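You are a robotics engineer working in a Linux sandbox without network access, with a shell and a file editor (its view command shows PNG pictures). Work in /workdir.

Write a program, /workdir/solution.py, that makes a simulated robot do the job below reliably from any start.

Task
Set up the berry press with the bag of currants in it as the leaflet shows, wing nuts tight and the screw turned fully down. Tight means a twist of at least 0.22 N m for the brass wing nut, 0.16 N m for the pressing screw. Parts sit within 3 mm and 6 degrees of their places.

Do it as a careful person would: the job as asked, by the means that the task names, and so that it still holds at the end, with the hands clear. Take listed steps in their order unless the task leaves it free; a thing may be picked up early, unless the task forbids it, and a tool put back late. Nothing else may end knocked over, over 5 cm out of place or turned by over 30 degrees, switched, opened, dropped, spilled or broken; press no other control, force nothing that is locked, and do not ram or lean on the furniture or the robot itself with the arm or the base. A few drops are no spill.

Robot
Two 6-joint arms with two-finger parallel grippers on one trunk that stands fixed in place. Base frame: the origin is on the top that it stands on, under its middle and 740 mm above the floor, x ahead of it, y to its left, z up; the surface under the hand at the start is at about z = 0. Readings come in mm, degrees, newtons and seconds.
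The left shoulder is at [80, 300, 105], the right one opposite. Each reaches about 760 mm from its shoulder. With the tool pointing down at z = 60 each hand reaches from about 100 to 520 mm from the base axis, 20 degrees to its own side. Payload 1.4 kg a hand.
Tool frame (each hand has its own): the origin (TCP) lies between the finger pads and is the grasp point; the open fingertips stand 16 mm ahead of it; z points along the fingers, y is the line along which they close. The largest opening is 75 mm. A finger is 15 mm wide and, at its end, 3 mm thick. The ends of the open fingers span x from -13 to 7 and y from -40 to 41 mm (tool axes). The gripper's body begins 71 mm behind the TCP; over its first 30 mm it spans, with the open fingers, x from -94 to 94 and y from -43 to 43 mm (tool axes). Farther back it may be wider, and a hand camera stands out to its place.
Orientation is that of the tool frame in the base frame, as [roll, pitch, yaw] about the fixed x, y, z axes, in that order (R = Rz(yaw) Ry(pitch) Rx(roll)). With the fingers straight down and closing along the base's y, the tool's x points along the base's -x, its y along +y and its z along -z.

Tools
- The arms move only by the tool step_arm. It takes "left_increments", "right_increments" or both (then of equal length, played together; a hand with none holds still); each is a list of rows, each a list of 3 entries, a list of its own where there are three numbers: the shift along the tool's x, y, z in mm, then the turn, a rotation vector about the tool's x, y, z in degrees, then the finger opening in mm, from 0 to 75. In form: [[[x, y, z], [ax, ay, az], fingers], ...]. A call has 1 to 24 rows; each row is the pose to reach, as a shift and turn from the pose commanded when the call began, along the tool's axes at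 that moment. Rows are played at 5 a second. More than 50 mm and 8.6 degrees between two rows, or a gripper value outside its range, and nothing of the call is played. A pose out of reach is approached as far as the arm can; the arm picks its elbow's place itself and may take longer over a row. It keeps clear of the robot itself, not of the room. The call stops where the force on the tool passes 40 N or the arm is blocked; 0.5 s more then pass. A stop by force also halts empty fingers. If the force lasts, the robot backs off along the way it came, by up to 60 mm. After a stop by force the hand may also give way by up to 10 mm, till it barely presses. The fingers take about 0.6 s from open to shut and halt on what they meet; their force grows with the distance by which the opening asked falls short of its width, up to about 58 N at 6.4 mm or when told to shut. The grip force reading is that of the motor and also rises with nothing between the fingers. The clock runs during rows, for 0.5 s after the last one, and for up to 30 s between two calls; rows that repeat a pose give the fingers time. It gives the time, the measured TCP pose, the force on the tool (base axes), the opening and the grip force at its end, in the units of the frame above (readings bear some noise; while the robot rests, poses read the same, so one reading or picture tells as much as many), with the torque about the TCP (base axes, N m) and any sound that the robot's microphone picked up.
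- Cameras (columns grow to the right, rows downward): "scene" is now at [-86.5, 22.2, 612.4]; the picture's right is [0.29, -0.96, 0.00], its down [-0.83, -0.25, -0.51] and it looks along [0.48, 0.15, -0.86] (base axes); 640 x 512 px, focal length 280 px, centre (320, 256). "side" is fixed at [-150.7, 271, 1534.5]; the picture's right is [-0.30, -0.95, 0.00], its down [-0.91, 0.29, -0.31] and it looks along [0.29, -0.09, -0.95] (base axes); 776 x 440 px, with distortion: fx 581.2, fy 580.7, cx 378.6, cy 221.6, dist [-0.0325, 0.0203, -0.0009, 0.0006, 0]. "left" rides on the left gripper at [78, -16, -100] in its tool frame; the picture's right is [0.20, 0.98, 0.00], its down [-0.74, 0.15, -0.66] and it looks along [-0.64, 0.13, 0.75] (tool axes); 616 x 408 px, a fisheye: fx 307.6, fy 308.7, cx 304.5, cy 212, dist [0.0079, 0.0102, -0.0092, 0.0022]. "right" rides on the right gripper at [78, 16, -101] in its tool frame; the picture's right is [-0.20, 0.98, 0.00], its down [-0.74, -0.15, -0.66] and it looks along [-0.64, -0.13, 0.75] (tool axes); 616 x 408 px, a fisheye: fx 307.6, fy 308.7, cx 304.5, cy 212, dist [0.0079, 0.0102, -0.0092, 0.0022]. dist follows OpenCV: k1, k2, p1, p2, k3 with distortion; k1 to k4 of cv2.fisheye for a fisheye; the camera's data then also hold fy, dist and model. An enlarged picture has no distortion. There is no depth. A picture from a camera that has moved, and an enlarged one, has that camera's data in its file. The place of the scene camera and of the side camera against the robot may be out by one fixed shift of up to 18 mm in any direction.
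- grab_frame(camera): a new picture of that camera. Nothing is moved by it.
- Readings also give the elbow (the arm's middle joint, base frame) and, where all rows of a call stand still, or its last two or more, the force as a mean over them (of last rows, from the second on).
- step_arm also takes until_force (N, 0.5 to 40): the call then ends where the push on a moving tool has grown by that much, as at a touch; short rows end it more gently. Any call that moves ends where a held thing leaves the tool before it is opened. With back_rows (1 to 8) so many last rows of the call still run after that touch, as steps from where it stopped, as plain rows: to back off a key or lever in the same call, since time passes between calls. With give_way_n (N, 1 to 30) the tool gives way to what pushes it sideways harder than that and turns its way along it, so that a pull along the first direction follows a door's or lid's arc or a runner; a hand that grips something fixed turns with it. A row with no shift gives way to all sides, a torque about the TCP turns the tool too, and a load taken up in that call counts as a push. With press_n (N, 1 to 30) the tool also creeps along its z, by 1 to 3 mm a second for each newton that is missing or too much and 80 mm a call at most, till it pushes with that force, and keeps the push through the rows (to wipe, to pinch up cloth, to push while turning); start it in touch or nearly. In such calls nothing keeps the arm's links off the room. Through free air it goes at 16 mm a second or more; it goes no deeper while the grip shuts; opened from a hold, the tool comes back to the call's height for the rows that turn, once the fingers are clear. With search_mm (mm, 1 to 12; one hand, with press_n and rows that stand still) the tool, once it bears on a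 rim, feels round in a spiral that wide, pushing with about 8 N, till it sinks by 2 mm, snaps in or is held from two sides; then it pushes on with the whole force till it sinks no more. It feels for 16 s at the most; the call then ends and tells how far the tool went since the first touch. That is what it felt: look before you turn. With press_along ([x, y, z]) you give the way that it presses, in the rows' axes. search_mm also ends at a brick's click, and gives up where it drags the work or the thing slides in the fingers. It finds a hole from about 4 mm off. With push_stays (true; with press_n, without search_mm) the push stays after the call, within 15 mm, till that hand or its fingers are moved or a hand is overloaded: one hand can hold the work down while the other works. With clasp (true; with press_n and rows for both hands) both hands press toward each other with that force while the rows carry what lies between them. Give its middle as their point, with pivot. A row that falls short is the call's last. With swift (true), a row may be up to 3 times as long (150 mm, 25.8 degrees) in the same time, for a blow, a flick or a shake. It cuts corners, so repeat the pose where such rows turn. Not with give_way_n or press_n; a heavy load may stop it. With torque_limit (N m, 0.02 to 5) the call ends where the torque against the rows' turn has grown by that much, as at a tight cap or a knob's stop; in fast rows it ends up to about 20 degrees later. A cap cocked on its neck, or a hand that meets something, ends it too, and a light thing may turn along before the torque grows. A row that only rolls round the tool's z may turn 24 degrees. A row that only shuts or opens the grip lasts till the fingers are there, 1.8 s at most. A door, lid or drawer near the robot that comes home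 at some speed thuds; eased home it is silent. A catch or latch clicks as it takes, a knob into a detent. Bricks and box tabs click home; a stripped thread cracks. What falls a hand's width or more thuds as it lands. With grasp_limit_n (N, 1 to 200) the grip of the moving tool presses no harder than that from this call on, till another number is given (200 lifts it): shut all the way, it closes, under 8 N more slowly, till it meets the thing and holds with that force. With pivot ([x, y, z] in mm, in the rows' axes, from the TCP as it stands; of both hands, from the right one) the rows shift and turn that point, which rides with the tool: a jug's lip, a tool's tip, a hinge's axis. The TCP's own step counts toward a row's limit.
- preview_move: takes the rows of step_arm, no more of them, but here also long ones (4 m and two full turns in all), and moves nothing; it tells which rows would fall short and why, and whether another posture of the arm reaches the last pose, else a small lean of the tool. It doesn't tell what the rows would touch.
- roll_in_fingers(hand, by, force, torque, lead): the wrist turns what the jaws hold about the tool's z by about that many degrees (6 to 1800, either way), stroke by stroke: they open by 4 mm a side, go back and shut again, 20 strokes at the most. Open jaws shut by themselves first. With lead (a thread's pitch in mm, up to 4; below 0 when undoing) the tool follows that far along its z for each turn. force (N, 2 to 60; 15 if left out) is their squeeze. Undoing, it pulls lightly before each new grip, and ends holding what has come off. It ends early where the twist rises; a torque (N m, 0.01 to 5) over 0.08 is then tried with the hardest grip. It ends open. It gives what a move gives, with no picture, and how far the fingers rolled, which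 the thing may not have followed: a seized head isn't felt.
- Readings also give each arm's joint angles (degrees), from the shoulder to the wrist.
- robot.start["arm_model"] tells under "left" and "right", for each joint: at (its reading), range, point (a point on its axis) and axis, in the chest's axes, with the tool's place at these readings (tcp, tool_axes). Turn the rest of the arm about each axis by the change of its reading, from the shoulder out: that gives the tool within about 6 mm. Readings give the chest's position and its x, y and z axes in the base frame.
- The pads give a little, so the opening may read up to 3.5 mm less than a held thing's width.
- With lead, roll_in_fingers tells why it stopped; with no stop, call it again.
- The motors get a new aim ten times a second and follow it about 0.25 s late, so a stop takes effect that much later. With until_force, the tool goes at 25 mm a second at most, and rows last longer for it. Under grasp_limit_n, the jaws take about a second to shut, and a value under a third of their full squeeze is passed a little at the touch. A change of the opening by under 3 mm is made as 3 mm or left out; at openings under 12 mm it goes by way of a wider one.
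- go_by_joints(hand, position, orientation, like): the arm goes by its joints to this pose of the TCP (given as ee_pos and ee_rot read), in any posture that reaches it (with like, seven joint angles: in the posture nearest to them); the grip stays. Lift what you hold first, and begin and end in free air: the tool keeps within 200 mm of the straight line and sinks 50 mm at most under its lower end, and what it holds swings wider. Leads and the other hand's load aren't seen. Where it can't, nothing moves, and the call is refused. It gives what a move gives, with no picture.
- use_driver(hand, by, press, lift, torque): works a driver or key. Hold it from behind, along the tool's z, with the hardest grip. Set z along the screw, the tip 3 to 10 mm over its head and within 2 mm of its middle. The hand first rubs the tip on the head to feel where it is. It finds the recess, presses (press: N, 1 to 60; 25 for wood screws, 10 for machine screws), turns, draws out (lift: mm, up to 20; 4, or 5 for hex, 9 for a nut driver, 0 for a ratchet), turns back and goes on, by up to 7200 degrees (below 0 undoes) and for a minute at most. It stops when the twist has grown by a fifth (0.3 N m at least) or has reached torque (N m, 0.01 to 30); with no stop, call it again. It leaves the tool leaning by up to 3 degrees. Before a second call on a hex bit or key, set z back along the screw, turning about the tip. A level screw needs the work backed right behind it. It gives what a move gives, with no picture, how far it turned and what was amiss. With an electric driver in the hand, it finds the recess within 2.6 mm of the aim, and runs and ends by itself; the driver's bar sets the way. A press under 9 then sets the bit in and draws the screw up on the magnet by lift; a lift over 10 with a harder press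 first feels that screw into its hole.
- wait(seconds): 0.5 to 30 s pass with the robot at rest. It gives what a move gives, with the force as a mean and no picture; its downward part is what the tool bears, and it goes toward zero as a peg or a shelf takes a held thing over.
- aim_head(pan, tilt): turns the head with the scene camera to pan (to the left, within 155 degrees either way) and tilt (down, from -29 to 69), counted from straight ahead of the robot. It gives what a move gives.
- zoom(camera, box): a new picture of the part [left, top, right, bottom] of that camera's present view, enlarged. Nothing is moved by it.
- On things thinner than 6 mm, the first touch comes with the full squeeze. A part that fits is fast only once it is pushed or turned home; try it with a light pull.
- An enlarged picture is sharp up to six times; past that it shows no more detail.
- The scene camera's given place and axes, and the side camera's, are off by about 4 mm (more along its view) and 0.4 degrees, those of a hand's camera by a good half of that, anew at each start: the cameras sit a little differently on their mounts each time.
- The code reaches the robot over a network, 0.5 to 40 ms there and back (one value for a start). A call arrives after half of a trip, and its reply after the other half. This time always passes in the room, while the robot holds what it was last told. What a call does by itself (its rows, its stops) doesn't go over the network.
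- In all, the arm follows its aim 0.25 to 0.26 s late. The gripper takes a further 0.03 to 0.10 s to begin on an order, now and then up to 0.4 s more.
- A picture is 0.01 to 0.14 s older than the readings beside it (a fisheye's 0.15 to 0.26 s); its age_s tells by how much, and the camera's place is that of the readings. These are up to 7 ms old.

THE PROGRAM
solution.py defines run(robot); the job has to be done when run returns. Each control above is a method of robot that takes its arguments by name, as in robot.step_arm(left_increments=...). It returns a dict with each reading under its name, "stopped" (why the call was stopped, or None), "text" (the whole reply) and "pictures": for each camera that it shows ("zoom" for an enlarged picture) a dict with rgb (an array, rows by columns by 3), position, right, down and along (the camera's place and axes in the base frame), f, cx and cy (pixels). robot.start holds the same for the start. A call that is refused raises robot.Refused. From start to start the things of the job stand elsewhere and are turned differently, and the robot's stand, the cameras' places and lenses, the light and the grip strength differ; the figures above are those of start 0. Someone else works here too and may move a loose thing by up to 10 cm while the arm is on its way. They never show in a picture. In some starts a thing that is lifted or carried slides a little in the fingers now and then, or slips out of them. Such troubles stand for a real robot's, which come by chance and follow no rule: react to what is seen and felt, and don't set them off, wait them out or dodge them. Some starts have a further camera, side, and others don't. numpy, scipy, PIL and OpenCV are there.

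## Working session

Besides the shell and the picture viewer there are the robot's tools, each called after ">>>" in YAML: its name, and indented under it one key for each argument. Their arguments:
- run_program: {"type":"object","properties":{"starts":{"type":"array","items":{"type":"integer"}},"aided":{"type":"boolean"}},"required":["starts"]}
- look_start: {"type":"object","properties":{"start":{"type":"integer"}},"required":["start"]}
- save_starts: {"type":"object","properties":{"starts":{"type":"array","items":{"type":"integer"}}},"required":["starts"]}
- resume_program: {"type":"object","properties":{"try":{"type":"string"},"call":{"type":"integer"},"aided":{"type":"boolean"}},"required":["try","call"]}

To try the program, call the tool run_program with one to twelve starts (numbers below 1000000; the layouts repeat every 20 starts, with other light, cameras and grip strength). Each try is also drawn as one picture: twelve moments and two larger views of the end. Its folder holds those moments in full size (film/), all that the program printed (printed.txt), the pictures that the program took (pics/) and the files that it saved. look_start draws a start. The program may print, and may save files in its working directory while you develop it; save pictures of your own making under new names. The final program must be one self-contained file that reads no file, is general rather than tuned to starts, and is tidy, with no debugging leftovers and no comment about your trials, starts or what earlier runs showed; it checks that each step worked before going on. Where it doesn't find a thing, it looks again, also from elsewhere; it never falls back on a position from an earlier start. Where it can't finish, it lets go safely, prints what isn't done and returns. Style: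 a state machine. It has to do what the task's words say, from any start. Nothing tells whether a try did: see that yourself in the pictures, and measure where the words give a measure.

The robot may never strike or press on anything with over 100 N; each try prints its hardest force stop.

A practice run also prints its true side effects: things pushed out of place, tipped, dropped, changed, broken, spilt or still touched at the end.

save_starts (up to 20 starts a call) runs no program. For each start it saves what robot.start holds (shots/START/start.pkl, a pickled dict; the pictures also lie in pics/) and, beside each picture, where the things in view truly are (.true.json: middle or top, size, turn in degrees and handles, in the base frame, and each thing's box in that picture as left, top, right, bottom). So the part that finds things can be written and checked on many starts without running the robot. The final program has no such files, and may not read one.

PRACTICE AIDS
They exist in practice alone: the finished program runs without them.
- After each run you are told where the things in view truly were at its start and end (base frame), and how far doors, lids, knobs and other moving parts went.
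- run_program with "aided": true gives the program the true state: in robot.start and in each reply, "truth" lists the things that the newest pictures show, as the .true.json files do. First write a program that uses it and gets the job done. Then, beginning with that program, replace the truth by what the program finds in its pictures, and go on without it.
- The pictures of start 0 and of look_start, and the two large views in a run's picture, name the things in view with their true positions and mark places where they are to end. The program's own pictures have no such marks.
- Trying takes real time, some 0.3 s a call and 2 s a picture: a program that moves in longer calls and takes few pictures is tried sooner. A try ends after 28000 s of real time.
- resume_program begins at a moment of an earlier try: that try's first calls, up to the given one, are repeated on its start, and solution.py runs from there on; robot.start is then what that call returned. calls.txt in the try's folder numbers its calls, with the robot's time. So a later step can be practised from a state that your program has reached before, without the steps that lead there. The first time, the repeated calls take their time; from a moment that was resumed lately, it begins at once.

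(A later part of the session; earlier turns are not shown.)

```bash
cd /workdir/dev; cat src/h_places.py src/g_eyes.py
```

```text
# ---------------------------------------------------------------------------------- the leaflet

GRID_SEAT, HALF_SEAT = RECESS_FLOOR + 0.2, TRAY_FLOOR + 1
PIN_SEAT = HALF_SEAT + TOP_LUG - PIN_SHAFT
BAG_SEAT = GRID_SEAT + GRID_HEIGHT
DISC_SEAT = BAG_SEAT + 53
NUT_START, NUT_SEAT, NUT_PITCH = 168.6, POST_SHOULDER + YOKE_EYE, 1.75
SCREW_START, SCREW_SEAT, SCREW_PITCH = 156.3, DISC_SEAT + 27.5, 6


@dataclass(frozen=True)
class Stop:
    """A point on a part's way, given from its seat. It is steered there to a tolerance, or with none, pushed there."""
    up: float
    tolerance: float = 0
    aside: float = 0
    guided: bool = True
    hop: float = 0
    speed: float = 25

    @property
    def offset(self):
        return shift(0, self.aside, self.up)


@dataclass(frozen=True, eq=False)
class Step:
    """A step of the leaflet: where a part is put, in the press's axes, and the way by which it comes there.

    At guided stops the part lines up with those of the guiding steps, in the given shares of their twist.
    A threaded part is then turned down by its travel.
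    """
    title: str
    seat: np.ndarray
    way: tuple
    guides: tuple = ()
    shares: tuple = (1, 1, 0, 0, 0, 1)
    travel: float = 0

    @property
    def kind(self):
        return self.title.split()[-1]

    @property
    def seats(self):
        """The seat in each of the turns that it allows."""
        return self.seat @ (turn(Z, np.arange(0, 360, 15)) if self.travel else symmetries(KINDS[self.kind]))


BASKET = ("left half", "right half")
PIN_WAY = (Stop(78), Stop(66, 0.8, hop=6), Stop(57, speed=10), Stop(30, speed=10), Stop(6, speed=10),
           Stop(4, 1.2, guided=False))
NUT_WAY = (Stop(23), Stop(11.5, 0.9, hop=6), Stop(1))
STEPS = (
    Step("grid", shift(z=GRID_SEAT), (Stop(36), Stop(9.5, 1, hop=6), Stop(0.5))),
    Step("left half", shift(z=HALF_SEAT) @ turn(Z, 90), (Stop(32, 0, 7), Stop(13, 2.5, 3), Stop(0.8, 1)),
         ("grid",), (0.6, 0, 0, 0, 0, 0)),
    Step("right half", shift(z=HALF_SEAT) @ turn(Z, -90),
         (Stop(28, 0, -18), Stop(3, 2.5, -19), Stop(0.5, 1.3, -18), Stop(0.5, 1)), ("left half",), (1, 1, 1, 0, 0, 1)),
    Step("front pin", shift(-LUG_SPACING, 0, PIN_SEAT), PIN_WAY, BASKET),
    Step("back pin", shift(LUG_SPACING, 0, PIN_SEAT), PIN_WAY, BASKET),
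    Step("bag", shift(z=BAG_SEAT), (Stop(100), Stop(86, 2.5), Stop(40), Stop(8), Stop(2, 0.8))),
    Step("disc", shift(z=DISC_SEAT), (Stop(48), Stop(32, 0.9, hop=6), Stop(22), Stop(1, guided=False)), BASKET),
    Step("yoke", shift(z=POST_SHOULDER), (Stop(48), Stop(36, 0.8, hop=6), Stop(25), Stop(0.5))),
    Step("left nut", shift(0, POST_SPACING, NUT_START), NUT_WAY, travel=NUT_START - NUT_SEAT),
    Step("right nut", shift(0, -POST_SPACING, NUT_START), NUT_WAY, travel=NUT_START - NUT_SEAT),
    Step("screw", shift(z=SCREW_START), (Stop(22), Stop(10, 1.2, hop=6), Stop(0.5)), ("yoke",), travel=SCREW_START - SCREW_SEAT),
)
PARTS = ("grid", "half 1", "half 2", "pin 1", "pin 2", "bag", "disc", "yoke", "nut 1", "nut 2", "screw")


# ---------------------------------------------------------------------------------- seeing

GOOD_MATCH, FAIR_MATCH, SURE_MATCH = 0.42, 0.5, 0.55
HEAD_PLAY = 3
SWEEP = ((450, 180), (480, 450), (330, 680), (100, 600), (250, 420), (150, 150))


def model_noise(shape, pose):
    """The covariance of a body's twist that the flaws of its model leave, most along the line of sight."""
    sight = shape.centre - inv(pose)[:3, 3]
    noise = np.diag([0.2 ** 2] * 3 + [np.degrees(0.15 / shape.radius) ** 2] * 3)
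    noise[:3, :3] += np.outer(sight, sight) * (0.15 / shape.radius) ** 2
    lever = np.eye(6)
    lever[:3, 3:] = np.radians(np.cross(np.eye(3), shape.centre))
    return lever @ noise @ lever.T


def on_top(name, spread, turned):
    """The sigmas of a thing that can slide on what it stands on."""
    return np.array([spread, spread, 0, 0, 0, turned if kind_of(name).period else 0])


class Eyes:
    """Finds and measures things in pictures, and tells the belief."""

    def __init__(self, rig):
        self.rig, self.belief = rig, rig.belief

    def cover(self, picture, but=None):
        """A test for points, in the camera's axes, that the robot or a thing hides."""
        eye = inv(self.belief.eye(picture))
        bodies = [(kind_of(name).shape, eye @ self.belief.pose(name)) for name in self.belief.places if name != but]
        bodies += [(gripper_shape(round(self.rig.gap[hand])), eye @ self.belief.pose(hand)) for hand in SIDE]
        bodies.append((MAST, eye))
        centres, radii = [], []
        for hand in SIDE:
            points, sizes = balls_at(hand, 0, self.belief.frames(hand))
            thick = sizes > (40 if hand == picture.camera else 14.5)
            centres.append(apply(eye, points[thick]))
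            radii.append(sizes[thick])
        return lambda points: hidden(points, bodies) | behind_balls(points, np.vstack(centres), np.concatenate(radii))

    def match(self, picture, name):
        """The best fit of a thing near where it is expected, with what the filter needs to use it."""
        pose, slopes = self.belief.linearise(
            lambda state: inv(self.belief.eye(picture, state)) @ self.belief.pose(name, state))
        shape = kind_of(name).shape
        noise = model_noise(shape, pose)
        covariance = slopes @ self.belief.covariance @ slopes.T + noise
        return Fit(picture, shape, pose, covariance, self.cover(picture, name)).best(), pose, slopes, noise

    def absorb(self, found, pose, slopes, noise):
        noise = noise + np.linalg.inv(found.information + 1e-4 * np.eye(6))
        self.belief.observe(slopes, untwist(inv(pose) @ found.pose), noise)

    def measure(self, picture, name, doubt=None, least=GOOD_MATCH):
        """Refine a thing's place from a picture. With doubt, it may have moved that much. Says if it was seen."""
        before = self.belief.covariance.copy()
        if doubt is not None:
            self.belief.loosen(name, doubt)
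        match = self.match(picture, name)
        if match[0] is None or match[0].quality < least * kind_of(name).clarity:
            self.belief.covariance = before
            return False
        self.absorb(*match)
        return True

    def follow(self, picture, name, doubt, most):
        """Measure a thing that has moved little, as a rule, but may have moved more."""
        clarity = kind_of(name).clarity
        before, matches = self.belief.covariance.copy(), []
        for sigmas, handicap in ((np.zeros(6) if doubt is None else doubt, 0), (most, 0.06)):
            self.belief.loosen(name, sigmas)
            match = self.match(picture, name)
            quality = match[0].quality - handicap if match[0] else 0
            matches.append((quality, sigmas, match))
            self.belief.covariance = before.copy()
            if quality > 0.62 * clarity:
                break
        quality, sigmas, match = max(matches, key=lambda entry: entry[0])
        if quality < GOOD_MATCH * clarity:
            return False
        self.belief.loosen(name, sigmas)
        self.absorb(*match)
        return True

    def mistaken(self, picture, name):
        """Turn a thing to that one of its likenesses which the picture bears out best. Says if it was wrong."""
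        place, before = self.belief.places[name], self.belief.covariance.copy()
        remainder = place.remainder
        self.belief.loosen(name, on_top(name, 1.5, 6))

        def quality(yaw):
            place.remainder = remainder @ turn(Z, yaw)
            found = self.match(picture, name)[0]
            return found.quality - 0.02 * bool(yaw) if found else 0

        best = max((0, *kind_of(name).likenesses), key=quality) if kind_of(name).likenesses else 0
        place.remainder = remainder @ turn(Z, best)
        if best:
            self.measure(picture, name)
        else:
            self.belief.covariance = before
        return bool(best)

    def glance(self, name, doubt=None, least=GOOD_MATCH):
        """Measure a thing in a close-up of the scene camera."""
        picture = self.rig.close_up(self.belief.middle(name), kind_of(name).shape.radius + 25)
        return self.measure(picture, name, doubt, least)

    def top_view(self, picture, centre, reach, margin=180):
        return TopView(picture, self.belief.eye(picture), self.cover(picture), centre, reach, margin)

    def identify(self, name, views):
        """Place a thing where it best matches the views of the table. Says if it was found."""
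        kind = kind_of(name)
        candidates = [(score, pose, view.picture) for view in views
                      for rest in range(len(kind.rests)) for score, pose in view.search(kind, rest) if score > 0.3]
        matches = []
        self.belief.places.pop(name, None)
        others = cKDTree(np.vstack([apply(self.belief.pose(other), kind_of(other).shape.cloud(3)) for other in self.belief.places]))
        candidates = [candidate for candidate in sorted(candidates, key=lambda candidate: -candidate[0])[:40]
                      if (others.query(apply(candidate[1], kind.shape.cloud(7)), distance_upper_bound=5)[0] < 5).mean() < 0.2]
        for score, pose, picture in candidates[:5]:
            self.belief.put(name, "table", pose, on_top(name, 5, 5))
            found = self.match(picture, name)[0]
            if found and found.quality >= SURE_MATCH * kind.clarity:
                matches.append((score + found.quality, pose, picture))
        if not matches:
            self.belief.places.pop(name, None)
            return False
        _, pose, picture = max(matches, key=lambda match: match[0])
        self.belief.put(name, "table", pose, on_top(name, 5, 5))
        match = self.match(picture, name)
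        self.belief.loosen(name, on_top(name, 40, 20))
        self.absorb(*match)
        self.mistaken(picture, name)
        self.belief.loosen(name, on_top(name, HEAD_PLAY, 1) * (picture.camera == "scene"))
        for view in views:
            body = (kind.shape, inv(self.belief.eye(view.picture)) @ self.belief.pose(name))
            view.hide(lambda points: hidden(points, [body]))
        if name == "holder":
            self.look_into_holder(picture if picture.camera != "scene" else
                                  self.rig.close_up(self.belief.middle(name) + (0, 0, 20), 100))
        return True

    def identify_missing(self, views):
        for name in THINGS:
            if name in self.belief.missing and ("holder" in self.belief.places or not name.startswith("pin")):
                self.identify(name, views)

    def look_down(self, hand, point):
        """Look for the missing things round a point of the table, with a hand's camera."""
        for joints in viewpoints(self.belief, hand, point, 330, (0, 0))[:1]:
            self.rig.go(hand, joints, above_all=True)
            picture = self.rig.picture(hand)
            for name in self.belief.places:
                if name in THINGS and norm(self.belief.middle(name) - point) < 250:
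                    self.measure(picture, name, least=SURE_MATCH)
            if "holder" in self.belief.places and norm(self.belief.middle("holder") - point) < 250:
                self.look_into_holder(picture)
            self.identify_missing([self.top_view(picture, point, 170)])

    def choose(self, picture, name, parent, poses, sigmas, least=SURE_MATCH):
        """Place a thing at that one of the poses on its parent which the picture bears out best. Says if any is."""
        def quality(pose):
            self.belief.put(name, parent, pose, sigmas)
            found = self.match(picture, name)[0]
            return found.quality if found else 0

        self.belief.put(name, parent, max(poses, key=quality) if len(poses) > 1 else poses[0], sigmas)
        if not self.measure(picture, name, least=least):
            del self.belief.places[name]
        return name in self.belief.places

    def look_into_holder(self, picture):
        """Find the pins in their holes, and the screw if it stands in its own."""
        if not self.measure(picture, "holder", on_top("holder", 1, 1)):
            return
        pins = [name for name in self.belief.missing if name.startswith("pin")]
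        taken = [self.belief.relative(name, "holder") for name in self.belief.places if name.startswith("pin")]
        for hole in PIN_HOLES:
            if pins and all(norm(pose[:2, 3] - hole[:2, 3]) > 10 for pose in taken):
                if self.choose(picture, pins[0], "holder", [hole], (0.6, 0.6, 0.3, 1.5, 1.5, 0), GOOD_MATCH):
                    pins.pop(0)
        if "screw" in self.belief.missing:
            self.choose(picture, "screw", "holder", SCREW_HOLE @ turn(Z, np.arange(0, 180, 30)), (0.7, 0.7, 0.3, 1.5, 1.5, 12), 0.65)

    def table_views(self):
        return [self.top_view(self.rig.close_up((x, y, 20), 230), (x, y), 150)
                for y in range(600, -601, -300) for x in (190, 490)]

    def survey(self):
        """Set the scene camera right by the arms' feet, then find the things on the table."""
        for hand in SIDE:
            self.belief.put("foot " + hand, "table", shift(*shoulder(hand)[:2, 3]), np.zeros(6))
            self.glance("foot " + hand)
        views = [self.top_view(self.rig.close_up((700, y, 60), 420), (800, y), 300, 500) for y in (-300, 300)]
        for name in ("leaflet", "basin"):
            self.identify(name, views)
        self.identify_missing(self.table_views())
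```

```bash
cd /workdir/dev; cat src/a_geometry.py src/b_shapes.py
```

```text
"""Set up the berry press with its bag of currants, in the order of the leaflet.

The things are found by matching models of their edges to the cameras' pictures. One Kalman
filter holds their places together with the errors of both arms and of the cameras. A planner
picks the hand, the grasp and the way, and a state machine works through the leaflet and checks
each step before it goes on. Lengths are in mm and angles in degrees.
"""
import itertools
from collections import Counter
from dataclasses import dataclass, field
from functools import cache, cached_property

import cv2
import numpy as np
from scipy.spatial import ConvexHull, cKDTree
from scipy.spatial.transform import Rotation

# ---------------------------------------------------------------------------------- poses

X, Y, Z = range(3)
HERE = np.eye(4)


def shift(x=0.0, y=0.0, z=0.0):
    x, y, z = np.broadcast_arrays(x, y, z)
    pose = np.zeros(x.shape + (4, 4)) + HERE
    pose[..., :3, 3] = np.stack([x, y, z], -1)
    return pose


def turn(axis, degrees):
    angle = np.radians(degrees)
    pose = np.zeros(np.shape(angle) + (4, 4)) + HERE
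    i, j = (axis + 1) % 3, (axis + 2) % 3
    pose[..., i, i] = pose[..., j, j] = np.cos(angle)
    pose[..., j, i] = np.sin(angle)
    pose[..., i, j] = -pose[..., j, i]
    return pose


def twist(vector):
    """The pose of six numbers: a shift and a rotation vector."""
    vector = np.asarray(vector, float)
    pose = shift(vector[..., 0], vector[..., 1], vector[..., 2])
    rotation = Rotation.from_rotvec(np.radians(vector[..., 3:]).reshape(-1, 3))
    pose[..., :3, :3] = rotation.as_matrix().reshape(vector.shape[:-1] + (3, 3))
    return pose


def untwist(pose):
    rotation = Rotation.from_matrix(pose[..., :3, :3].reshape(-1, 3, 3)).as_rotvec()
    return np.concatenate([pose[..., :3, 3], np.degrees(rotation).reshape(pose.shape[:-2] + (3,))], -1)


def inv(pose):
    result = np.zeros(pose.shape) + HERE
    result[..., :3, :3] = pose[..., :3, :3].swapaxes(-1, -2)
    result[..., :3, 3:] = -result[..., :3, :3] @ pose[..., :3, 3:]
    return result


def apply(pose, points):
    return np.asarray(points, float) @ pose[..., :3, :3].swapaxes(-1, -2) + pose[..., None, :3, 3]


def norm(vectors):
    return np.linalg.norm(vectors, axis=-1)


def wrap(angle, period=360):
    return (angle + period / 2) % period - period / 2


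def yaw_of(pose):
    return np.degrees(np.arctan2(pose[..., 1, 0], pose[..., 0, 0]))


def tilt_of(pose):
    return np.degrees(np.arccos(np.clip(pose[..., 2, 2], -1, 1)))


# ---------------------------------------------------------------------------------- the arms

SIDE = {"left": 1, "right": -1}
LOWEST = np.array([-148, -88, 2, -88, -88, -118.0])
HIGHEST = np.array([148, 118, 175, 88, 88, 118.0])
UPPER_ARM, FOREARM, FOREARM_RISE, WRIST = 264, 245, 60, 74
DOWN = turn(Y, 180)
FLANGE_TO_TOOL = shift(-44, 0, -166.3) @ DOWN
FINGERTIP = 15.5
JOINT_AXES = (Z, Y, Y, Y, X, Z)
LINK_WEIGHTS = ((1, 12.8, (0, 0, 132)), (2, 9.8, (122, 0, 55)), (3, 4.5, (20, 0, -60)),
                (4, 3.4, (0, 0, -10)), (5, 6.9, (0, 0, -70)))


def shoulder(hand):
    return shift(60, 300 * SIDE[hand], 105)


def links(base, joints):
    """The frames of the six links and of the tool."""
    offsets = (HERE, shift(20), shift(z=UPPER_ARM), shift(FOREARM, 0, FOREARM_RISE), shift(z=-WRIST), HERE)
    frames, frame = [], base
    for i, zero in enumerate((0, 0, 90, 90, 0, 0)):
        frame = frame @ offsets[i] @ turn(JOINT_AXES[i], joints[..., i] - zero)
        frames.append(frame)
    return frames + [frame @ FLANGE_TO_TOOL]


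def solve(base, tool):
    """The joint angles that put the tool at a pose; NaN where it is too far."""
    flange = inv(base) @ tool @ inv(FLANGE_TO_TOOL)
    wrist = flange[..., :3, 3]
    swing = np.degrees(np.arctan2(wrist[..., 1], wrist[..., 0]))
    rest = turn(Z, -swing) @ flange
    pitch = np.arctan2(rest[..., 0, 2], rest[..., 2, 2])
    out = norm(wrist[..., :2]) - 20 + WRIST * np.sin(pitch)
    up = wrist[..., 2] + WRIST * np.cos(pitch)
    forearm = np.hypot(FOREARM, FOREARM_RISE)
    cosine = (out ** 2 + up ** 2 - UPPER_ARM ** 2 - forearm ** 2) / (2 * UPPER_ARM * forearm)
    bend = np.arccos(np.where(abs(cosine) < 1, cosine, np.nan))
    lift = np.degrees(np.arctan2(out, up) - np.arctan2(forearm * np.sin(bend), UPPER_ARM + forearm * np.cos(bend)))
    elbow = np.degrees(bend + np.arctan2(FOREARM_RISE, FOREARM))
    return np.stack([swing, lift, elbow, np.degrees(pitch) + 180 - lift - elbow,
                     -np.degrees(np.arcsin(np.clip(rest[..., 1, 2], -1, 1))),
                     np.degrees(np.arctan2(rest[..., 1, 0], rest[..., 1, 1]))], -1)


def joint_room(joints):
    """Degrees left to the nearest joint limit, an all but straight elbow counting as one."""
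    room = np.minimum((np.minimum(joints - LOWEST, HIGHEST - joints)).min(-1), joints[..., 2] - 30)
    return np.nan_to_num(room, nan=-90)


def gravity_torques(joints):
    frames = links(HERE, joints)
    torques = np.zeros(joints.shape)
    for link, weight, centre in LINK_WEIGHTS:
        point = apply(frames[link], [centre])[..., 0, :]
        for j in range(1, min(link, 4) + 1):
            lever, axis = point - frames[j][..., :3, 3], frames[j][..., :3, JOINT_AXES[j]]
            torques[..., j] += weight / 1000 * (axis[..., 1] * lever[..., 0] - axis[..., 0] * lever[..., 1])
    return torques


def camera_mount(hand):
    return np.array([78.0, -16 * SIDE[hand], -100])


@cache
def arm_balls(hand, gap):
    """Balls that cover an arm: for each link, rows of x, y, z and radius."""
    def chain(start, end, count):
        return np.linspace(start, end, count)

    tool = [chain((-44, 0, -166, 34), (-44, 0, -100, 34), 4), chain((-30, 0, -125, 10), (*camera_mount(hand), 10), 8),
            [(*camera_mount(hand), 19)]]
    tool += [chain((x, -36, -80, 15), (x, 36, -80, 15), 5) for x in (-80, -56, -32, -8)]
    for side in (1, -1):
        for z, back, radius, count in ((13.5, -5, 2, 4), (8, -9, 2.5, 4), (1, -14, 3.5, 4), (-8, -20, 5, 4),
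                                       (-20, -30, 7, 4), (-35, -42, 9.5, 4), (-52, -52, 12, 4), (-68, -62, 14, 4)):
            y = side * (gap / 2 + radius)
            tool.append(chain((10 - radius, y, z, radius), (back, y, z, radius), count))
    return {0: chain((0, 0, -70, 48), (10, 0, 0, 52), 3), 1: chain((0, 0, 40, 44), (0, 0, UPPER_ARM, 48), 7),
            2: chain((20, 0, 50, 44), (FOREARM, 0, FOREARM_RISE, 42), 7),
            3: np.array([(0, 0, -40, 42), (55, 0, -70, 38), (55, 0, -35, 38)]), 6: np.vstack(tool)}


def balls_at(hand, gap, frames, first_link=0):
    """The centres and radii of an arm's balls, the tool's coming last."""
    balls = {link: rows for link, rows in arm_balls(hand, round(gap)).items() if link >= first_link}
    centres = np.concatenate([apply(frames[link], rows[:, :3]) for link, rows in balls.items()], -2)
    return centres, np.concatenate([rows[:, 3] for rows in balls.values()])


# ---------------------------------------------------------------------------------- shapes


def lathe(profile, pose=HERE, sides=24, arc=None):
    """A solid turned about z from a profile of (radius, z) corners, listed anticlockwise."""
    profile = np.array(profile, float)
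    count = len(profile)
    angles = np.radians(np.linspace(*arc, sides + 1) if arc else np.arange(sides) * 360 / sides)
    radii = np.maximum(profile[:, 0] * 2 / (1 + np.cos((angles[1] - angles[0]) / 2)), 1e-4)
    corners = np.stack([np.outer(np.cos(angles), radii), np.outer(np.sin(angles), radii),
                        np.tile(profile[:, 1], (len(angles), 1))], -1).reshape(-1, 3)
    faces = []
    for i, j in itertools.product(range(sides), range(count)):
        a, b, k = i * count, (i + 1) % len(angles) * count, (j + 1) % count
        faces += [(a + j, b + j, b + k), (a + j, b + k, a + k)]
    if arc:
        last = sides * count
        for j in range(1, count - 1):
            faces += [(0, j, j + 1), (last, last + j + 1, last + j)]
    return apply(pose, corners), np.array(faces)


def tube(inner, outer, bottom, top, pose=HERE, sides=24, arc=None):
    return lathe([(inner, bottom), (outer, bottom), (outer, top), (inner, top)], pose, sides, arc)


def hull(corners, pose=HERE):
    corners = np.array(corners, float)
    shell = ConvexHull(corners)
    faces = shell.simplices.copy()
    a, b, c = corners[faces].swapaxes(0, 1)
    inward = (np.cross(b - a, c - a) * shell.equations[:, :3]).sum(1) < 0
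    faces[inward] = faces[inward, ::-1]
    return apply(pose, corners), faces


def box(xs, ys, zs, pose=HERE):
    return hull(list(itertools.product(xs, ys, zs)), pose)


def ball(radius, pose):
    return lathe([(radius * np.sin(a), -radius * np.cos(a)) for a in np.linspace(0, np.pi, 10)], pose, 18)


class Shape:
    """A triangle mesh of solids, with the edges that can show in a picture."""

    def __init__(self, solids):
        starts = np.cumsum([0] + [len(corners) for corners, _ in solids])
        self.corners = np.vstack([corners for corners, _ in solids])
        faces = np.vstack([faces + start for (_, faces), start in zip(solids, starts)])
        a, b, c = self.corners[faces].swapaxes(0, 1)
        normals = np.cross(b - a, c - a)
        real = norm(normals) > 5e-3
        self.faces, self.areas = faces[real], norm(normals[real]) / 2
        self.normals = normals[real] / (2 * self.areas[:, None])
        self.centre = (self.corners.min(0) + self.corners.max(0)) / 2
        self.radius = norm(self.corners - self.centre).max()

    @cached_property
    def edges(self):
        """Rows of two corners, the two faces that meet there, and whether they meet sharply."""
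        meeting = {}
        for index, face in enumerate(self.faces.tolist()):
            for pair in itertools.combinations(sorted(face), 2):
                meeting.setdefault(pair, []).append(index)
        edges = np.array([(*pair, *faces) for pair, faces in meeting.items() if len(faces) == 2])
        cosine = (self.normals[edges[:, 2]] * self.normals[edges[:, 3]]).sum(1)
        return np.c_[edges, cosine < 0.85][cosine < 0.9995]

    @cache
    def cloud(self, spacing):
        """Points spread over the surface."""
        random = np.random.default_rng(0)
        count = int(6 * self.areas.sum() / spacing ** 2) + 50
        faces = self.faces[random.choice(len(self.faces), count, p=self.areas / self.areas.sum())]
        points = (self.corners[faces] * random.dirichlet((1, 1, 1), count)[..., None]).sum(1)
        return points[np.unique(np.round(points / spacing), axis=0, return_index=True)[1]]


POST_SPACING, POST_TOP, POST_SHOULDER = 100, 176.2, 143.9
TRAY_FLOOR, RECESS_FLOOR = 35.2, 29.6
LUG_SPACING, TOP_LUG, STAVE = 71.7, 79.2, 22.26
GRID_HEIGHT, HALF_HEIGHT, PIN_SHAFT, YOKE_EYE, YOKE_HUB = 16, 90, 62.6, 14, 18
HOLDER_TOP, HOLDER_FLOOR = 40, 6
PIN_HOLES, SCREW_HOLE = shift([28, -28], -38, HOLDER_FLOOR), shift(0, 29, HOLDER_FLOOR)
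BAR_HEIGHT = 77.1


def press_solids():
    solids = [box((-58.5, 58.5), (-121.2, 121.2), (1, 9.7)),
              lathe([(0, 27.6), (55, 27.6), (55, 32.5), (84.9, 32.5), (84.9, TRAY_FLOOR), (52.8, TRAY_FLOOR),
                     (52.8, RECESS_FLOOR), (0, RECESS_FLOOR)], sides=56),
              tube(82.9, 86.8, 32.3, 50.4, sides=52, arc=(-170.1, 170.1)),
              box((-115, -80), (-16.6, 16.6), (32.6, 35.1))]
    for side in (1, -1):
        solids += [box((-115, -82.9), (14.2 * side, 16.6 * side), (35.1, 47.3)),
                   lathe([(0, 9.7), (12.8, 9.7), (12.8, 41.3), (8.8, 41.3), (8.8, POST_SHOULDER), (5.8, POST_SHOULDER),
                          (5.8, POST_TOP), (0, POST_TOP)], shift(0, side * POST_SPACING))]
        solids += [tube(0, 3.3, 9.6, 10.6, shift(x, side * 108), 12) for x in (46, -46)]
    return solids


def grid_solids():
    slats = [box((x - 5.3, x + 5.3), (-length, length), (0.2, GRID_HEIGHT - 0.2))
             for x, length in ((0, 45), (29, 33.4), (-29, 33.4))]
    return [tube(42.7, 51.4, 0, GRID_HEIGHT, sides=48)] + slats


def half_solids():
    solids = [box((53, 59.4), (-9.6, 9.6), (0, HALF_HEIGHT), turn(Z, STAVE * (k - 3.5))) for k in range(8)]
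    for band in (24, 60.1):
        solids.append(tube(60, 61.7, band, band + 19.1, sides=24, arc=(-88.8, 88.8)))
        for side, lug in ((-1, band - 0.2), (1, band + 10)):
            solids += [tube(5.2, 7.9, lug, lug + 9.1, shift(0, side * LUG_SPACING), 16),
                       box((5.9, 8.8), (side * 60, side * 69.7), (lug + 0.1, lug + 9))]
    return solids


def yoke_solids():
    solids = [tube(8.5, 16.9, 0, YOKE_HUB, sides=32)]
    for end in turn(Z, [0, 180]):
        solids += [tube(6.4, 13.9, 0, YOKE_EYE, end @ shift(0, POST_SPACING), 32),
                   box((-8.4, 8.4), (12.9, 90), (0.1, 13.5), end)]
    return solids


def nut_solids():
    wing = [(x, y, z) for x, z in ((9, 0.5), (20.9, 11.9), (20.5, 19.5), (15.3, 22), (9, 11.5)) for y in (-2.2, 2.2)]
    return [tube(6.1, 10.5, 0, 12)] + [hull(wing, end) for end in turn(Z, [0, 180])]


def screw_solids():
    return [lathe([(0, 0), (5.3, 0), (6.7, 1.4), (6.7, 68.1), (11.9, 68.1), (11.9, 86), (0, 86)]),
            tube(0, 5.9, -52.4, 52.4, shift(z=BAR_HEIGHT) @ turn(Y, 90)),
            ball(8.2, shift(52.4, 0, BAR_HEIGHT)), ball(8.2, shift(-52.4, 0, BAR_HEIGHT))]


def holder_solids():
    holes = [tube(0, radius, -0.2, 0.1, shift(*hole[:2, 3], HOLDER_TOP))
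             for radius, hole in ((8.5, SCREW_HOLE), (4.35, PIN_HOLES[0]), (4.35, PIN_HOLES[1]))]
    return [box((-41.7, 41.7), (-54.7, 54.7), (0, HOLDER_TOP))] + holes


def foot_solids():
    outline = [(sx * x, sy * y, z) for x, y in ((35.2, 93.5), (29, 99.7))
               for sx in (1, -1) for sy in (1, -1) for z in (-0.1, 0)]
    return [hull(outline)] + [tube(0, 2.8, -0.05, 0.05, shift(x, y), 12) for x in (20, -20) for y in (50, 90, -50, -90)]


@cache
def gripper_shape(gap):
    """The fingers and the gripper's body, a little larger than they are."""
    finger = [(12, -1, 18), (-9, -1, 18), (11, 5, 18), (-9, 5, 18), (11, 22, -42), (-55, 24, -42), (-64, -1, -45),
              (11, -1, -68), (11, 31, -68), (-70, 31, -68), (-70, -1, -68)]
    return Shape([hull((np.array(finger) + (0, gap / 2, 0)) * (1, side, 1)) for side in (1, -1)]
                 + [box((-90, 16), (-65, 65), (-100, -64))])


@dataclass(frozen=True, eq=False)
class Kind:
    """A sort of thing: its shape, colour, turn that leaves it the same (0: any) and ways to lie on the table.

    Its likenesses are the turns in which it can be mistaken for itself.
    """
    shape: Shape
    colour: str
    period: int
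    rests: tuple = (HERE,)
    squeeze: float = 60
    clarity: float = 1
    likenesses: tuple = ()


KINDS = {
    "press": Kind(Shape(press_solids()), "green", 360, likenesses=(180,)),
    "grid": Kind(Shape(grid_solids()), None, 180, likenesses=(30, 60, 90, 120, 150)),
    "half": Kind(Shape(half_solids()), "dark", 360, likenesses=tuple(STAVE * k for k in (-3, -2, -1, 1, 2, 3))),
    "pin": Kind(Shape([lathe([(0, 0), (3.5, 0), (3.5, PIN_SHAFT), (7.4, PIN_SHAFT), (7.4, 80.5), (6, 82), (0, 82)])]),
                "brass", 0, (shift(z=3.5) @ turn(X, 86.4),)),
    "bag": Kind(Shape([lathe([(0, 0), (44.9, 0), (46, 10), (46, 47.8), (7.2, 55.8), (9.2, 73), (0, 73)], sides=48)]),
                "purple", 0, squeeze=20, clarity=0.8),
    "disc": Kind(Shape([lathe([(0, 0), (51.4, 0), (51.4, 6.1), (18.1, 6.1), (18.1, 28), (0, 28)], sides=48)]),
                 "green", 0),
    "yoke": Kind(Shape(yoke_solids()), "green", 180),
    "nut": Kind(Shape(nut_solids()), "brass", 180),
    "screw": Kind(Shape(screw_solids()), "steel", 180, (shift(z=6.6) @ turn(X, 86),), clarity=0.85),
    "holder": Kind(Shape(holder_solids()), None, 360, likenesses=(180,)),
    "foot": Kind(Shape(foot_solids()), "steel", 180),
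    "leaflet": Kind(Shape([hull([(x, y, z) for x, z in ((0, 0), (3, 0), (140, 265), (143, 264)) for y in (-210, 210)])]),
                    "pale", 360),
    "basin": Kind(Shape([lathe([(0, 0), (58, 0), (80, 20), (95, 50), (105, 86), (0, 86)], sides=40)]), "pale", 0),
}
MAST = Shape([tube(0, 50, 0, 15), hull([(x - z * 0.29, y, z) for x in (-28, 28) for y in (-28, 28) for z in (0, 480)])])
THINGS = ("press", "holder", "half 1", "half 2", "bag", "disc", "yoke", "grid", "screw", "nut 1", "nut 2", "pin 1", "pin 2")


def kind_of(name):
    """Things are named by their kind, and with a number where there are two."""
    return KINDS[name.split()[0]]
```

```bash
cd /workdir/dev; cat src/e_planner.py
```

```text
# ---------------------------------------------------------------------------------- planning

WIDE_OPEN = 75
TRAVEL_CLEARANCE = 12
TALLEST_PART = 92
LEANS = (-24, -12, 0, 8, 16, 24, 32, 40, 48, 56)


class Trouble(Exception):
    """Something did not go as it should."""


def park_joints(hand):
    return np.array([125 * SIDE[hand], 20, 75, 45, 0, 0.0])


@dataclass(frozen=True, eq=False)
class Grasp:
    """A way to hold a thing. The frame lies in the thing where the pads meet it, with y the closing line."""
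    frame: np.ndarray
    lean: float
    width: float
    opening: float
    cost: float = 0
    round: bool = False
    rise: float = 1

    @cached_property
    def tool(self):
        """The tool's pose in the thing's axes. However it leans, the fingertips end in the frame's xy plane."""
        angle = np.radians(self.lean)
        lowest = 2.5 * np.cos(angle) + (10 * np.sin(angle) if angle > 0 else -7 * np.sin(angle))
        return self.frame @ shift(z=lowest) @ turn(Y, -self.lean) @ DOWN @ shift(1, 0, 2.5 - FINGERTIP)


@cache
def grasps_of(kind):
    """The grasps of a kind of thing, but for those that its symmetry adds."""
    def family(frame, width, spare, cost=0, leans=LEANS, **more):
        return [Grasp(frame, lean, width, min(width + 2 * spare, WIDE_OPEN), cost + (lean / 32) ** 2, **more)
                for lean in leans]

    across, both_ways = turn(Z, 90), turn(Z, [90, -90])
    beside = across @ turn(Y, -90) @ shift(z=-4)
    if kind == "grid":
        grasps = family(shift(z=4) @ across, 10.6, 7)
        for way in both_ways:
            grasps += family(shift(23, 0, 7) @ way, 56.7, 7, 0.6) + family(shift(37.5, 0, 7) @ way, 27.7, 7, 0.8)
        return grasps
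    if kind == "half":
        return [grasp for stave in (-2.5, -1.5, -0.5, 0.5, 1.5, 2.5) for way in both_ways for grasp in
                family(turn(Z, STAVE * stave) @ shift(56.2, 0, 79.5) @ way, 6.4, 8, 0.15 * stave ** 2)]
    if kind == "pin":
        return family(shift(z=70), 14.8, 7, round=True) + [
            grasp for way in turn(Z, [0, 180]) for grasp in family(shift(z=74) @ beside @ way, 14.8, 7, 1, round=True, rise=0)]
    if kind == "bag":
        return family(shift(z=58), 17, 10, round=True)
    if kind == "disc":
        return family(shift(z=11), 37, 8, round=True)
    if kind == "yoke":
        return [grasp for skew in (-28, -14, 0, 14, 28) for grasp in
                family(shift(z=3) @ turn(Z, 90 + skew), 33.8, 9, (skew / 28) ** 2, round=True)]
    if kind == "nut":
        grasps = [grasp for skew in (-24, 0, 24) for grasp in
                  family(shift(z=2) @ turn(Z, skew), 21, 9, (skew / 24) ** 2, round=True)]
        return grasps + family(shift(z=6) @ across, 43, 7, 1.5)
    grasps = (family(shift(z=71), 23.8, 8, round=True)
              + family(shift(z=43) @ beside @ turn(Z, 180), 13.4, 8, 0.5, (40, 32, 24, 16, 0, -12), round=True, rise=0))
    for along, way in itertools.product((28, -28), turn(Z, [0, 180])):
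        grasps += family(shift(along, -5, BAR_HEIGHT) @ turn(X, -90) @ way, 11.8, 8, 2, (0, 16, 32), round=True)
    return grasps


def symmetries(kind):
    return turn(Z, np.arange(0, 360, kind.period or 15))


class Room:
    """What one arm has to keep clear of: the things, the mast, the table, itself and the other arm, parked."""
    FAR = 25

    def __init__(self, belief, hand, without=(), above_all=False):
        self.belief, self.hand = belief, hand
        self.floor = TALLEST_PART if belief.missing and above_all else -2
        clouds = [MAST.cloud(8)]
        for name in belief.places:
            if name not in without and belief.places[name].parent not in SIDE:
                shape = kind_of(name).shape
                clouds.append(apply(belief.pose(name), shape.cloud(3 if shape.radius < 170 else 8)))
        other, = set(SIDE) - {hand}
        centres, radii = balls_at(other, WIDE_OPEN, belief.frames(other, park_joints(other)))
        around = ball(1, HERE)[0][::4]
        clouds.append((centres[:, None] + radii[:, None, None] * around)[radii > 9].reshape(-1, 3))
        self.tree = cKDTree(np.vstack(clouds), balanced_tree=False, compact_nodes=False)

    def clearance(self, joints, gap, load=None):
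        """The room that is left at each row of joints, beyond a margin that grows from fingertip to elbow."""
        frames = self.belief.frames(self.hand, joints)
        centres, radii = balls_at(self.hand, gap, frames)
        radii = radii + np.minimum(0.25 * radii, 6)
        if load is not None:
            centres = np.concatenate([centres, apply(frames[-1], load)], 1)
            radii = np.r_[radii, np.full(len(load), 3)]
        room = centres[..., 2] - radii - self.floor
        room[:, :10] = self.FAR
        for group in (radii < 8, (radii >= 8) & (radii < 30), radii >= 30):
            distance = self.tree.query(centres[:, group], distance_upper_bound=radii[group].max() + self.FAR)[0]
            room[:, group] = np.minimum(room[:, group], distance - radii[group])
        column, wrist = slice(0, 8), slice(17, None, 2)
        own = norm(centres[:, column, None] - centres[:, None, wrist]) - radii[column, None] - radii[wrist]
        return np.minimum(np.minimum(room[:, 3:].min(1), own.min((1, 2))), self.FAR)

    def along(self, paths, counts, gap, load):
        """The least clearance on each path, tested so many times on each of its legs."""
        joints = np.concatenate([np.linspace(paths[:, k], paths[:, k + 1], count + 1, axis=1)[:, 1:]
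                                 for k, count in enumerate(counts)], 1)
        return self.clearance(joints.reshape(-1, 6), gap, load).reshape(len(paths), -1).min(1)

    def escape(self, joints, gap, load):
        """Waypoints that lead up out of a tight place, and the clearance at the last."""
        random = np.random.default_rng(0)
        path, room = [joints], self.clearance(joints[None], gap, load)[0]
        while room < 1.5 * TRAVEL_CLEARANCE and len(path) < 9:
            tool = self.belief.frames(self.hand, path[-1])[-1]
            middle = shift(*(tool[:3, 3] if load is None else apply(tool, load).mean(0)))
            steps = random.normal(size=(90, 6)) * (8, 8, 5, 5, 5, 5) * random.uniform(0, 1, (90, 1)) + (0, 0, 22, 0, 0, 0)
            ends = self.belief.joints_for(self.hand, middle @ twist(steps) @ inv(middle) @ tool)
            ends = ends[joint_room(ends) > min(joint_room(path[-1]), 4)]
            if not len(ends):
                break
            rooms = self.clearance(ends, gap, load)
            best = np.argsort(-rooms - 0.4 * np.minimum(joint_room(ends), 20) + 0.15 * norm(ends - path[-1]))[:20]
            legs = np.stack([np.tile(path[-1], (len(best), 1)), ends[best]], 1)
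            best = best[self.along(legs, [6], gap, load) > min(room - 0.7, 5)]
            if not len(best):
                break
            path.append(ends[best[0]])
            room = rooms[best[0]]
        return path, room

    def route(self, goal, gap, load=None):
        """A way from where the arm is to the goal, as waypoints that lead out, across and in. Else None."""
        out, first = self.escape(self.belief.joints[self.hand], gap, load)
        back, last = self.escape(goal, gap, load)
        start, end, needed = out[-1], back[-1], min(first - 1, last - 1, TRAVEL_CLEARANCE)
        random = np.random.default_rng(0)
        count = 900
        shares = np.stack([random.uniform(-0.3, 0.4, count), random.uniform(0.6, 1.3, count)], 1).clip(0, 1)
        size = random.uniform(0, 1, (count, 1, 1))
        detours = random.normal((0, -18, 0, -8, 0, 0), (9, 12, 16, 18, 6, 6), (count, 2, 6)) * size * 1.6
        detours[0] = 0
        vias = np.clip(start + shares[..., None] * (end - start) + detours, LOWEST + (8, 50, 35, 4, 8, 3), HIGHEST - 3)
        paths = np.concatenate([np.tile(start, (count, 1, 1)), vias, np.tile(end, (count, 1, 1))], 1)
        tips = links(HERE, paths)[-1][..., :3, 3]
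        paths = paths[np.argsort((norm(np.diff(paths, axis=1)) + 0.15 * norm(np.diff(tips, axis=1))).sum(1))]
        for batch in np.split(paths, np.r_[1, 20:count:40]):
            for path in batch[self.along(batch, (3, 5, 3), gap, load) >= needed]:
                if self.along(path[None], (norm(np.diff(path, axis=0)) / 1.2).astype(int) + 1, gap, load)[0] >= needed:
                    return out[1:], list(path[1:]), back[-2::-1]
        return None


def joint_cost(joints):
    """How awkward a run of postures is; infinite where one is out of reach."""
    room = joint_room(joints).min(-1)
    strain = np.nan_to_num((joints[..., 4] / 70) ** 2 + (joints[..., 5] / 140) ** 2).mean(-1)
    return np.where(room > 3, strain + np.maximum(1 - room / 14, 0) ** 2 * 3, np.inf)


def back_off(tool, distance, rise=1):
    """The tool drawn back along its fingers, and as much upward as the rise says."""
    way = np.multiply.outer(rise, (0, 0, 1)) - tool[..., :3, 2]
    return shift(*np.moveaxis(way / norm(way)[..., None] * distance, -1, 0)) @ tool


HOVER = 40


def stances(belief, hand, tracks, grasps, room=None):
    """The cost of holding a thing along each track, a run of its poses ending at rest, with each grasp."""
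    tools = tracks[:, None] @ np.array([grasp.tool for grasp in grasps])[None, :, None]
    rest, rises = tools[:, :, -1:], [[grasp.rise] for grasp in grasps]
    joints = belief.joints_for(hand, np.concatenate(
        [tools, back_off(rest, HOVER / 2, rises), back_off(rest, HOVER, rises)], 2))
    costs = joint_cost(joints)
    costs[rest[:, :, 0, 2, 2] > -0.15] = np.inf
    if room is None:
        return costs
    checked = np.full(costs.shape, np.inf)
    for column, grasp in enumerate(grasps):
        rows = np.argsort(costs[:, column])[:10]
        rows = rows[np.isfinite(costs[rows, column])]
        if len(rows):
            held, empty = joints[rows, column, :-3], joints[rows, column, -3:]
            clearance = np.minimum(room.clearance(held.reshape(-1, 6), grasp.width).reshape(len(rows), -1).min(1),
                                   room.clearance(empty.reshape(-1, 6), grasp.opening).reshape(len(rows), -1).min(1))
            checked[rows, column] = np.where(clearance > 0, costs[rows, column] + 3 / (1 + clearance), np.inf)
    return checked


@dataclass
class Move:
    """One carrying of a thing: the turn that names its pose for the grasp, and the pose in which it ends."""
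    hand: str
    grasp: Grasp
    symmetry: np.ndarray
    seat: np.ndarray
    lift: float
    cost: float
    final: bool = True


def raised(poses, heights):
    """Tracks that come straight down on to each of the poses."""
    return shift(z=heights) @ poses[:, None]


def plan_move(belief, name, tracks, in_place, banned):
    """The best next move of a thing toward one of the tracks: straight there, or to a place to regrasp it."""
    kind, grasps = kind_of(name), grasps_of(name.split()[0])
    lift = 0 if in_place else 45 if belief.places[name].parent == "holder" else 25
    own = np.array([grasp.cost for grasp in grasps])
    turns = symmetries(kind)
    rooms = {hand: Room(belief, hand, [name]) for hand in SIDE}
    if in_place:
        turns = inv(belief.pose(name)) @ shift(*belief.pose(name)[:3, 3] - tracks[0, -1, :3, 3]) @ tracks[:, -1]
        turns = symmetries(kind)[[abs(wrap(yaw_of(symmetries(kind)) - yaw)).argmin() for yaw in yaw_of(turns)]]
    starts = raised(belief.pose(name) @ turns, [lift, 0])
    picks = {hand: stances(belief, hand, starts, grasps, rooms[hand]) + own for hand in SIDE}
    for hand, grasp in banned:
        picks[hand][:, [other is grasp for other in grasps]] += 1.5

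    def best(hand, tracks, places):
        totals = picks[hand].min(0) + places.min(0)
        column = totals.argmin()
        row = picks[hand][:, column].argmin()
        return Move(hand, grasps[column], turns[row], tracks[row if in_place else places[:, column].argmin(), -1],
                    lift, totals[column])

    blind = np.array([3 * (name == "bag" and grasp.lean > 32) for grasp in grasps])
    places = {hand: stances(belief, hand, tracks, grasps, rooms[hand]) + blind for hand in SIDE}
    choice = min((best(hand, tracks, places[hand]) for hand in SIDE), key=lambda move: move.cost)
    if choice.cost > 5.5 and not in_place:
        rests = free_spots(belief, name)
        stops = np.array([raised(rest @ turns, [25, 0]) for rest in rests])
        rough = {hand: stances(belief, hand, stops.reshape(-1, 2, 4, 4), grasps).reshape(len(rests), len(turns), -1).min(1)
                 for hand in SIDE}
        first = np.min([rough[hand] + picks[hand].min(0) for hand in SIDE], (0, 2))
        second = np.min([rough[hand] + own + places[hand].min(0) for hand in SIDE], (0, 2))
        for stop in stops[np.argsort(first + second)[:8]]:
            there = {hand: stances(belief, hand, stop, grasps, rooms[hand]) for hand in SIDE}
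            move = min((best(hand, stop, there[hand]) for hand in SIDE), key=lambda move: move.cost)
            onward = min((there[hand].min(0) + own + places[hand].min(0)).min() for hand in SIDE)
            move.cost, move.final = 2.5 + 0.5 * move.cost + onward, False
            choice = min(choice, move, key=lambda move: move.cost)
    return choice if np.isfinite(choice.cost) else None


def plan_rest(belief, name, hand, grasp):
    """A move that sets the held thing down on the table, or None."""
    rests = (free_spots(belief, name)[:, None] @ symmetries(kind_of(name))).reshape(-1, 4, 4)
    costs = stances(belief, hand, raised(rests, [25, 0]), [grasp], Room(belief, hand))[:, 0]
    return Move(hand, grasp, HERE, rests[costs.argmin()], 25, costs.min(), False) if np.isfinite(costs.min()) else None


def free_spots(belief, name):
    """Poses in which a thing could be set down on a clear part of the table."""
    kind, press = kind_of(name), belief.pose("press")
    others = [apply(belief.pose(other), kind_of(other).shape.cloud(8))[:, :2] for other in belief.places if other != name]
    spots = np.array(list(itertools.product(range(120, 500, 50), range(-550, 551, 50))))
    spots = spots[abs(spots[:, 1] - press[1, 3]) < 500]
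    clear = cKDTree(np.vstack(others + [MAST.cloud(8)[:, :2]])).query(spots)[0] > kind.shape.radius + 22
    spots = spots[clear][np.argsort(norm(spots[clear] - (250, 0)))[:24]]
    yaws = turn(Z, np.arange(0, 360 if tilt_of(kind.rests[0]) else kind.period or 1, 30))
    return (shift(*spots.T)[:, None] @ yaws @ centred(kind, 0)).reshape(-1, 4, 4)


def viewpoints(belief, hand, point, distance, wrist):
    """Joints from which a hand's camera looks at a point, the nearest to these two wrist angles first."""
    grid = np.array(list(itertools.product(range(0, 360, 15), range(0, 71, 10), range(-120, 121, 20)))).T
    aim = camera_mount(hand) + distance * np.array([-0.5, 0, 0.866])
    tools = shift(*point) @ turn(Z, grid[0]) @ turn(Y, -grid[1]) @ DOWN @ turn(Z, grid[2]) @ shift(*-aim)
    steep = apply(tools, [camera_mount(hand)])[:, 0, 2] > point[2] + 0.7 * distance
    joints = belief.joints_for(hand, tools[steep])
    joints = joints[joint_room(joints) > 6]
    joints = joints[np.argsort(norm(joints[:, 4:] - wrist) + 0.2 * norm(joints - belief.joints[hand]))[:80]]
    return joints[Room(belief, hand, above_all=True).clearance(joints, WIDE_OPEN) >= Room.FAR] if len(joints) else joints


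NUT_OPENING, ENTRY_HEIGHT = 54, 32
STIR_RADIUS, BAR_LEAD = 40, 20
MOST_STROKES, MOST_STIRS = 45, 70


@dataclass
class Turning:
    """How a hand goes round a thread: its tool's pose at bearing zero, and the torques met while it ran freely.

    With a radius the tool keeps its orientation and circles; without, it swings from the first bearing to the last.
    It comes and goes best near the bearing of entry.
    """
    hand: str
    tool: np.ndarray
    radius: float = 0
    first: float = 0
    last: float = 0
    entry: float = 0
    drags: list = field(default_factory=list)

    @property
    def drag(self):
        return np.clip(np.median(self.drags or [0.1]), 0.03, 0.2)

    def tools(self, centre, bearings):
        if self.radius:
            return centre @ turn(Z, bearings) @ shift(self.radius) @ turn(Z, -bearings) @ self.tool
        return centre @ turn(Z, bearings) @ self.tool

    def bearing(self, part, tool):
        frame = tool @ inv(self.tool)
        if self.radius:
            return np.degrees(np.arctan2(*(frame[:2, 3] - part[:2, 3])[::-1]))
        return self.last + wrap(yaw_of(frame) - self.last)


def heading(hand, pose):
    return np.degrees(np.arctan2(*(pose[:2, 3] - shoulder(hand)[:2, 3])[::-1]))


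def plan_strokes(belief, name, travel):
    """The hand and lean that swing farthest round a nut, all the way down."""
    centres = shift(*belief.pose(name)[:3, 3]) @ shift(z=[0, -travel])[:, None]
    options = []
    for hand in SIDE:
        room = Room(belief, hand, [name])
        bearings = heading(hand, centres[0, 0]) + np.arange(80, -81, -4)
        for lean in (24, 32, 40):
            turning = Turning(hand, Grasp(shift(z=4.5), lean, 0, 0).tool)
            joints = belief.joints_for(hand, turning.tools(centres, bearings))
            free = (joint_room(joints) > 5).all(0)
            if free.any():
                free[free] = (room.clearance(joints[:, free].reshape(-1, 6), NUT_OPENING).reshape(2, -1) > 0).all(0)
            for start, end in np.flatnonzero(np.diff(np.r_[0, free, 0])).reshape(-1, 2):
                options.append((min(4 * (end - start), 124) - lean / 2, start, end, bearings, turning))
    score, start, end, bearings, turning = max(options, key=lambda option: option[0], default=[0] * 5)
    if score < 60:
        raise Trouble("no hand can swing round the nut")
    turning.first, turning.last = bearings[start], bearings[end - 1]
    above = belief.joints_for(turning.hand, turning.tools(centres[0] @ shift(z=ENTRY_HEIGHT), bearings[start:end]))
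    turning.entry = bearings[start + joint_room(above).argmax()]
    return turning


def plan_stirring(belief, name, travel):
    """The hand and orientation with which the fingertips best go round with the screw's bar, all the way down."""
    centres = shift(*belief.pose(name)[:3, 3]) @ shift(z=[ENTRY_HEIGHT, -travel])[:, None]
    options = []
    for hand in SIDE:
        room = Room(belief, hand, [name])
        for aside, lean in itertools.product((0, -25, 25), (32, 40, 48)):
            forward = heading(hand, centres[0, 0]) + aside
            tool = turn(Z, forward) @ shift(5, 0, BAR_HEIGHT - 14) @ Grasp(HERE, lean, 0, 0).tool
            turning = Turning(hand, tool, STIR_RADIUS, entry=forward + 90)
            joints = belief.joints_for(hand, turning.tools(centres, np.arange(0, 360, 30))).reshape(-1, 6)
            cost = joint_cost(joints) + (lean / 40) ** 2 + norm(centres[0, 0, :2, 3] - shoulder(hand)[:2, 3]) / 300
            if np.isfinite(cost) and room.clearance(joints, 0).min() > 3:
                options.append((cost, turning))
    if not options:
        raise Trouble("no hand can go round with the screw")
    return min(options, key=lambda option: option[0])[1]
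```

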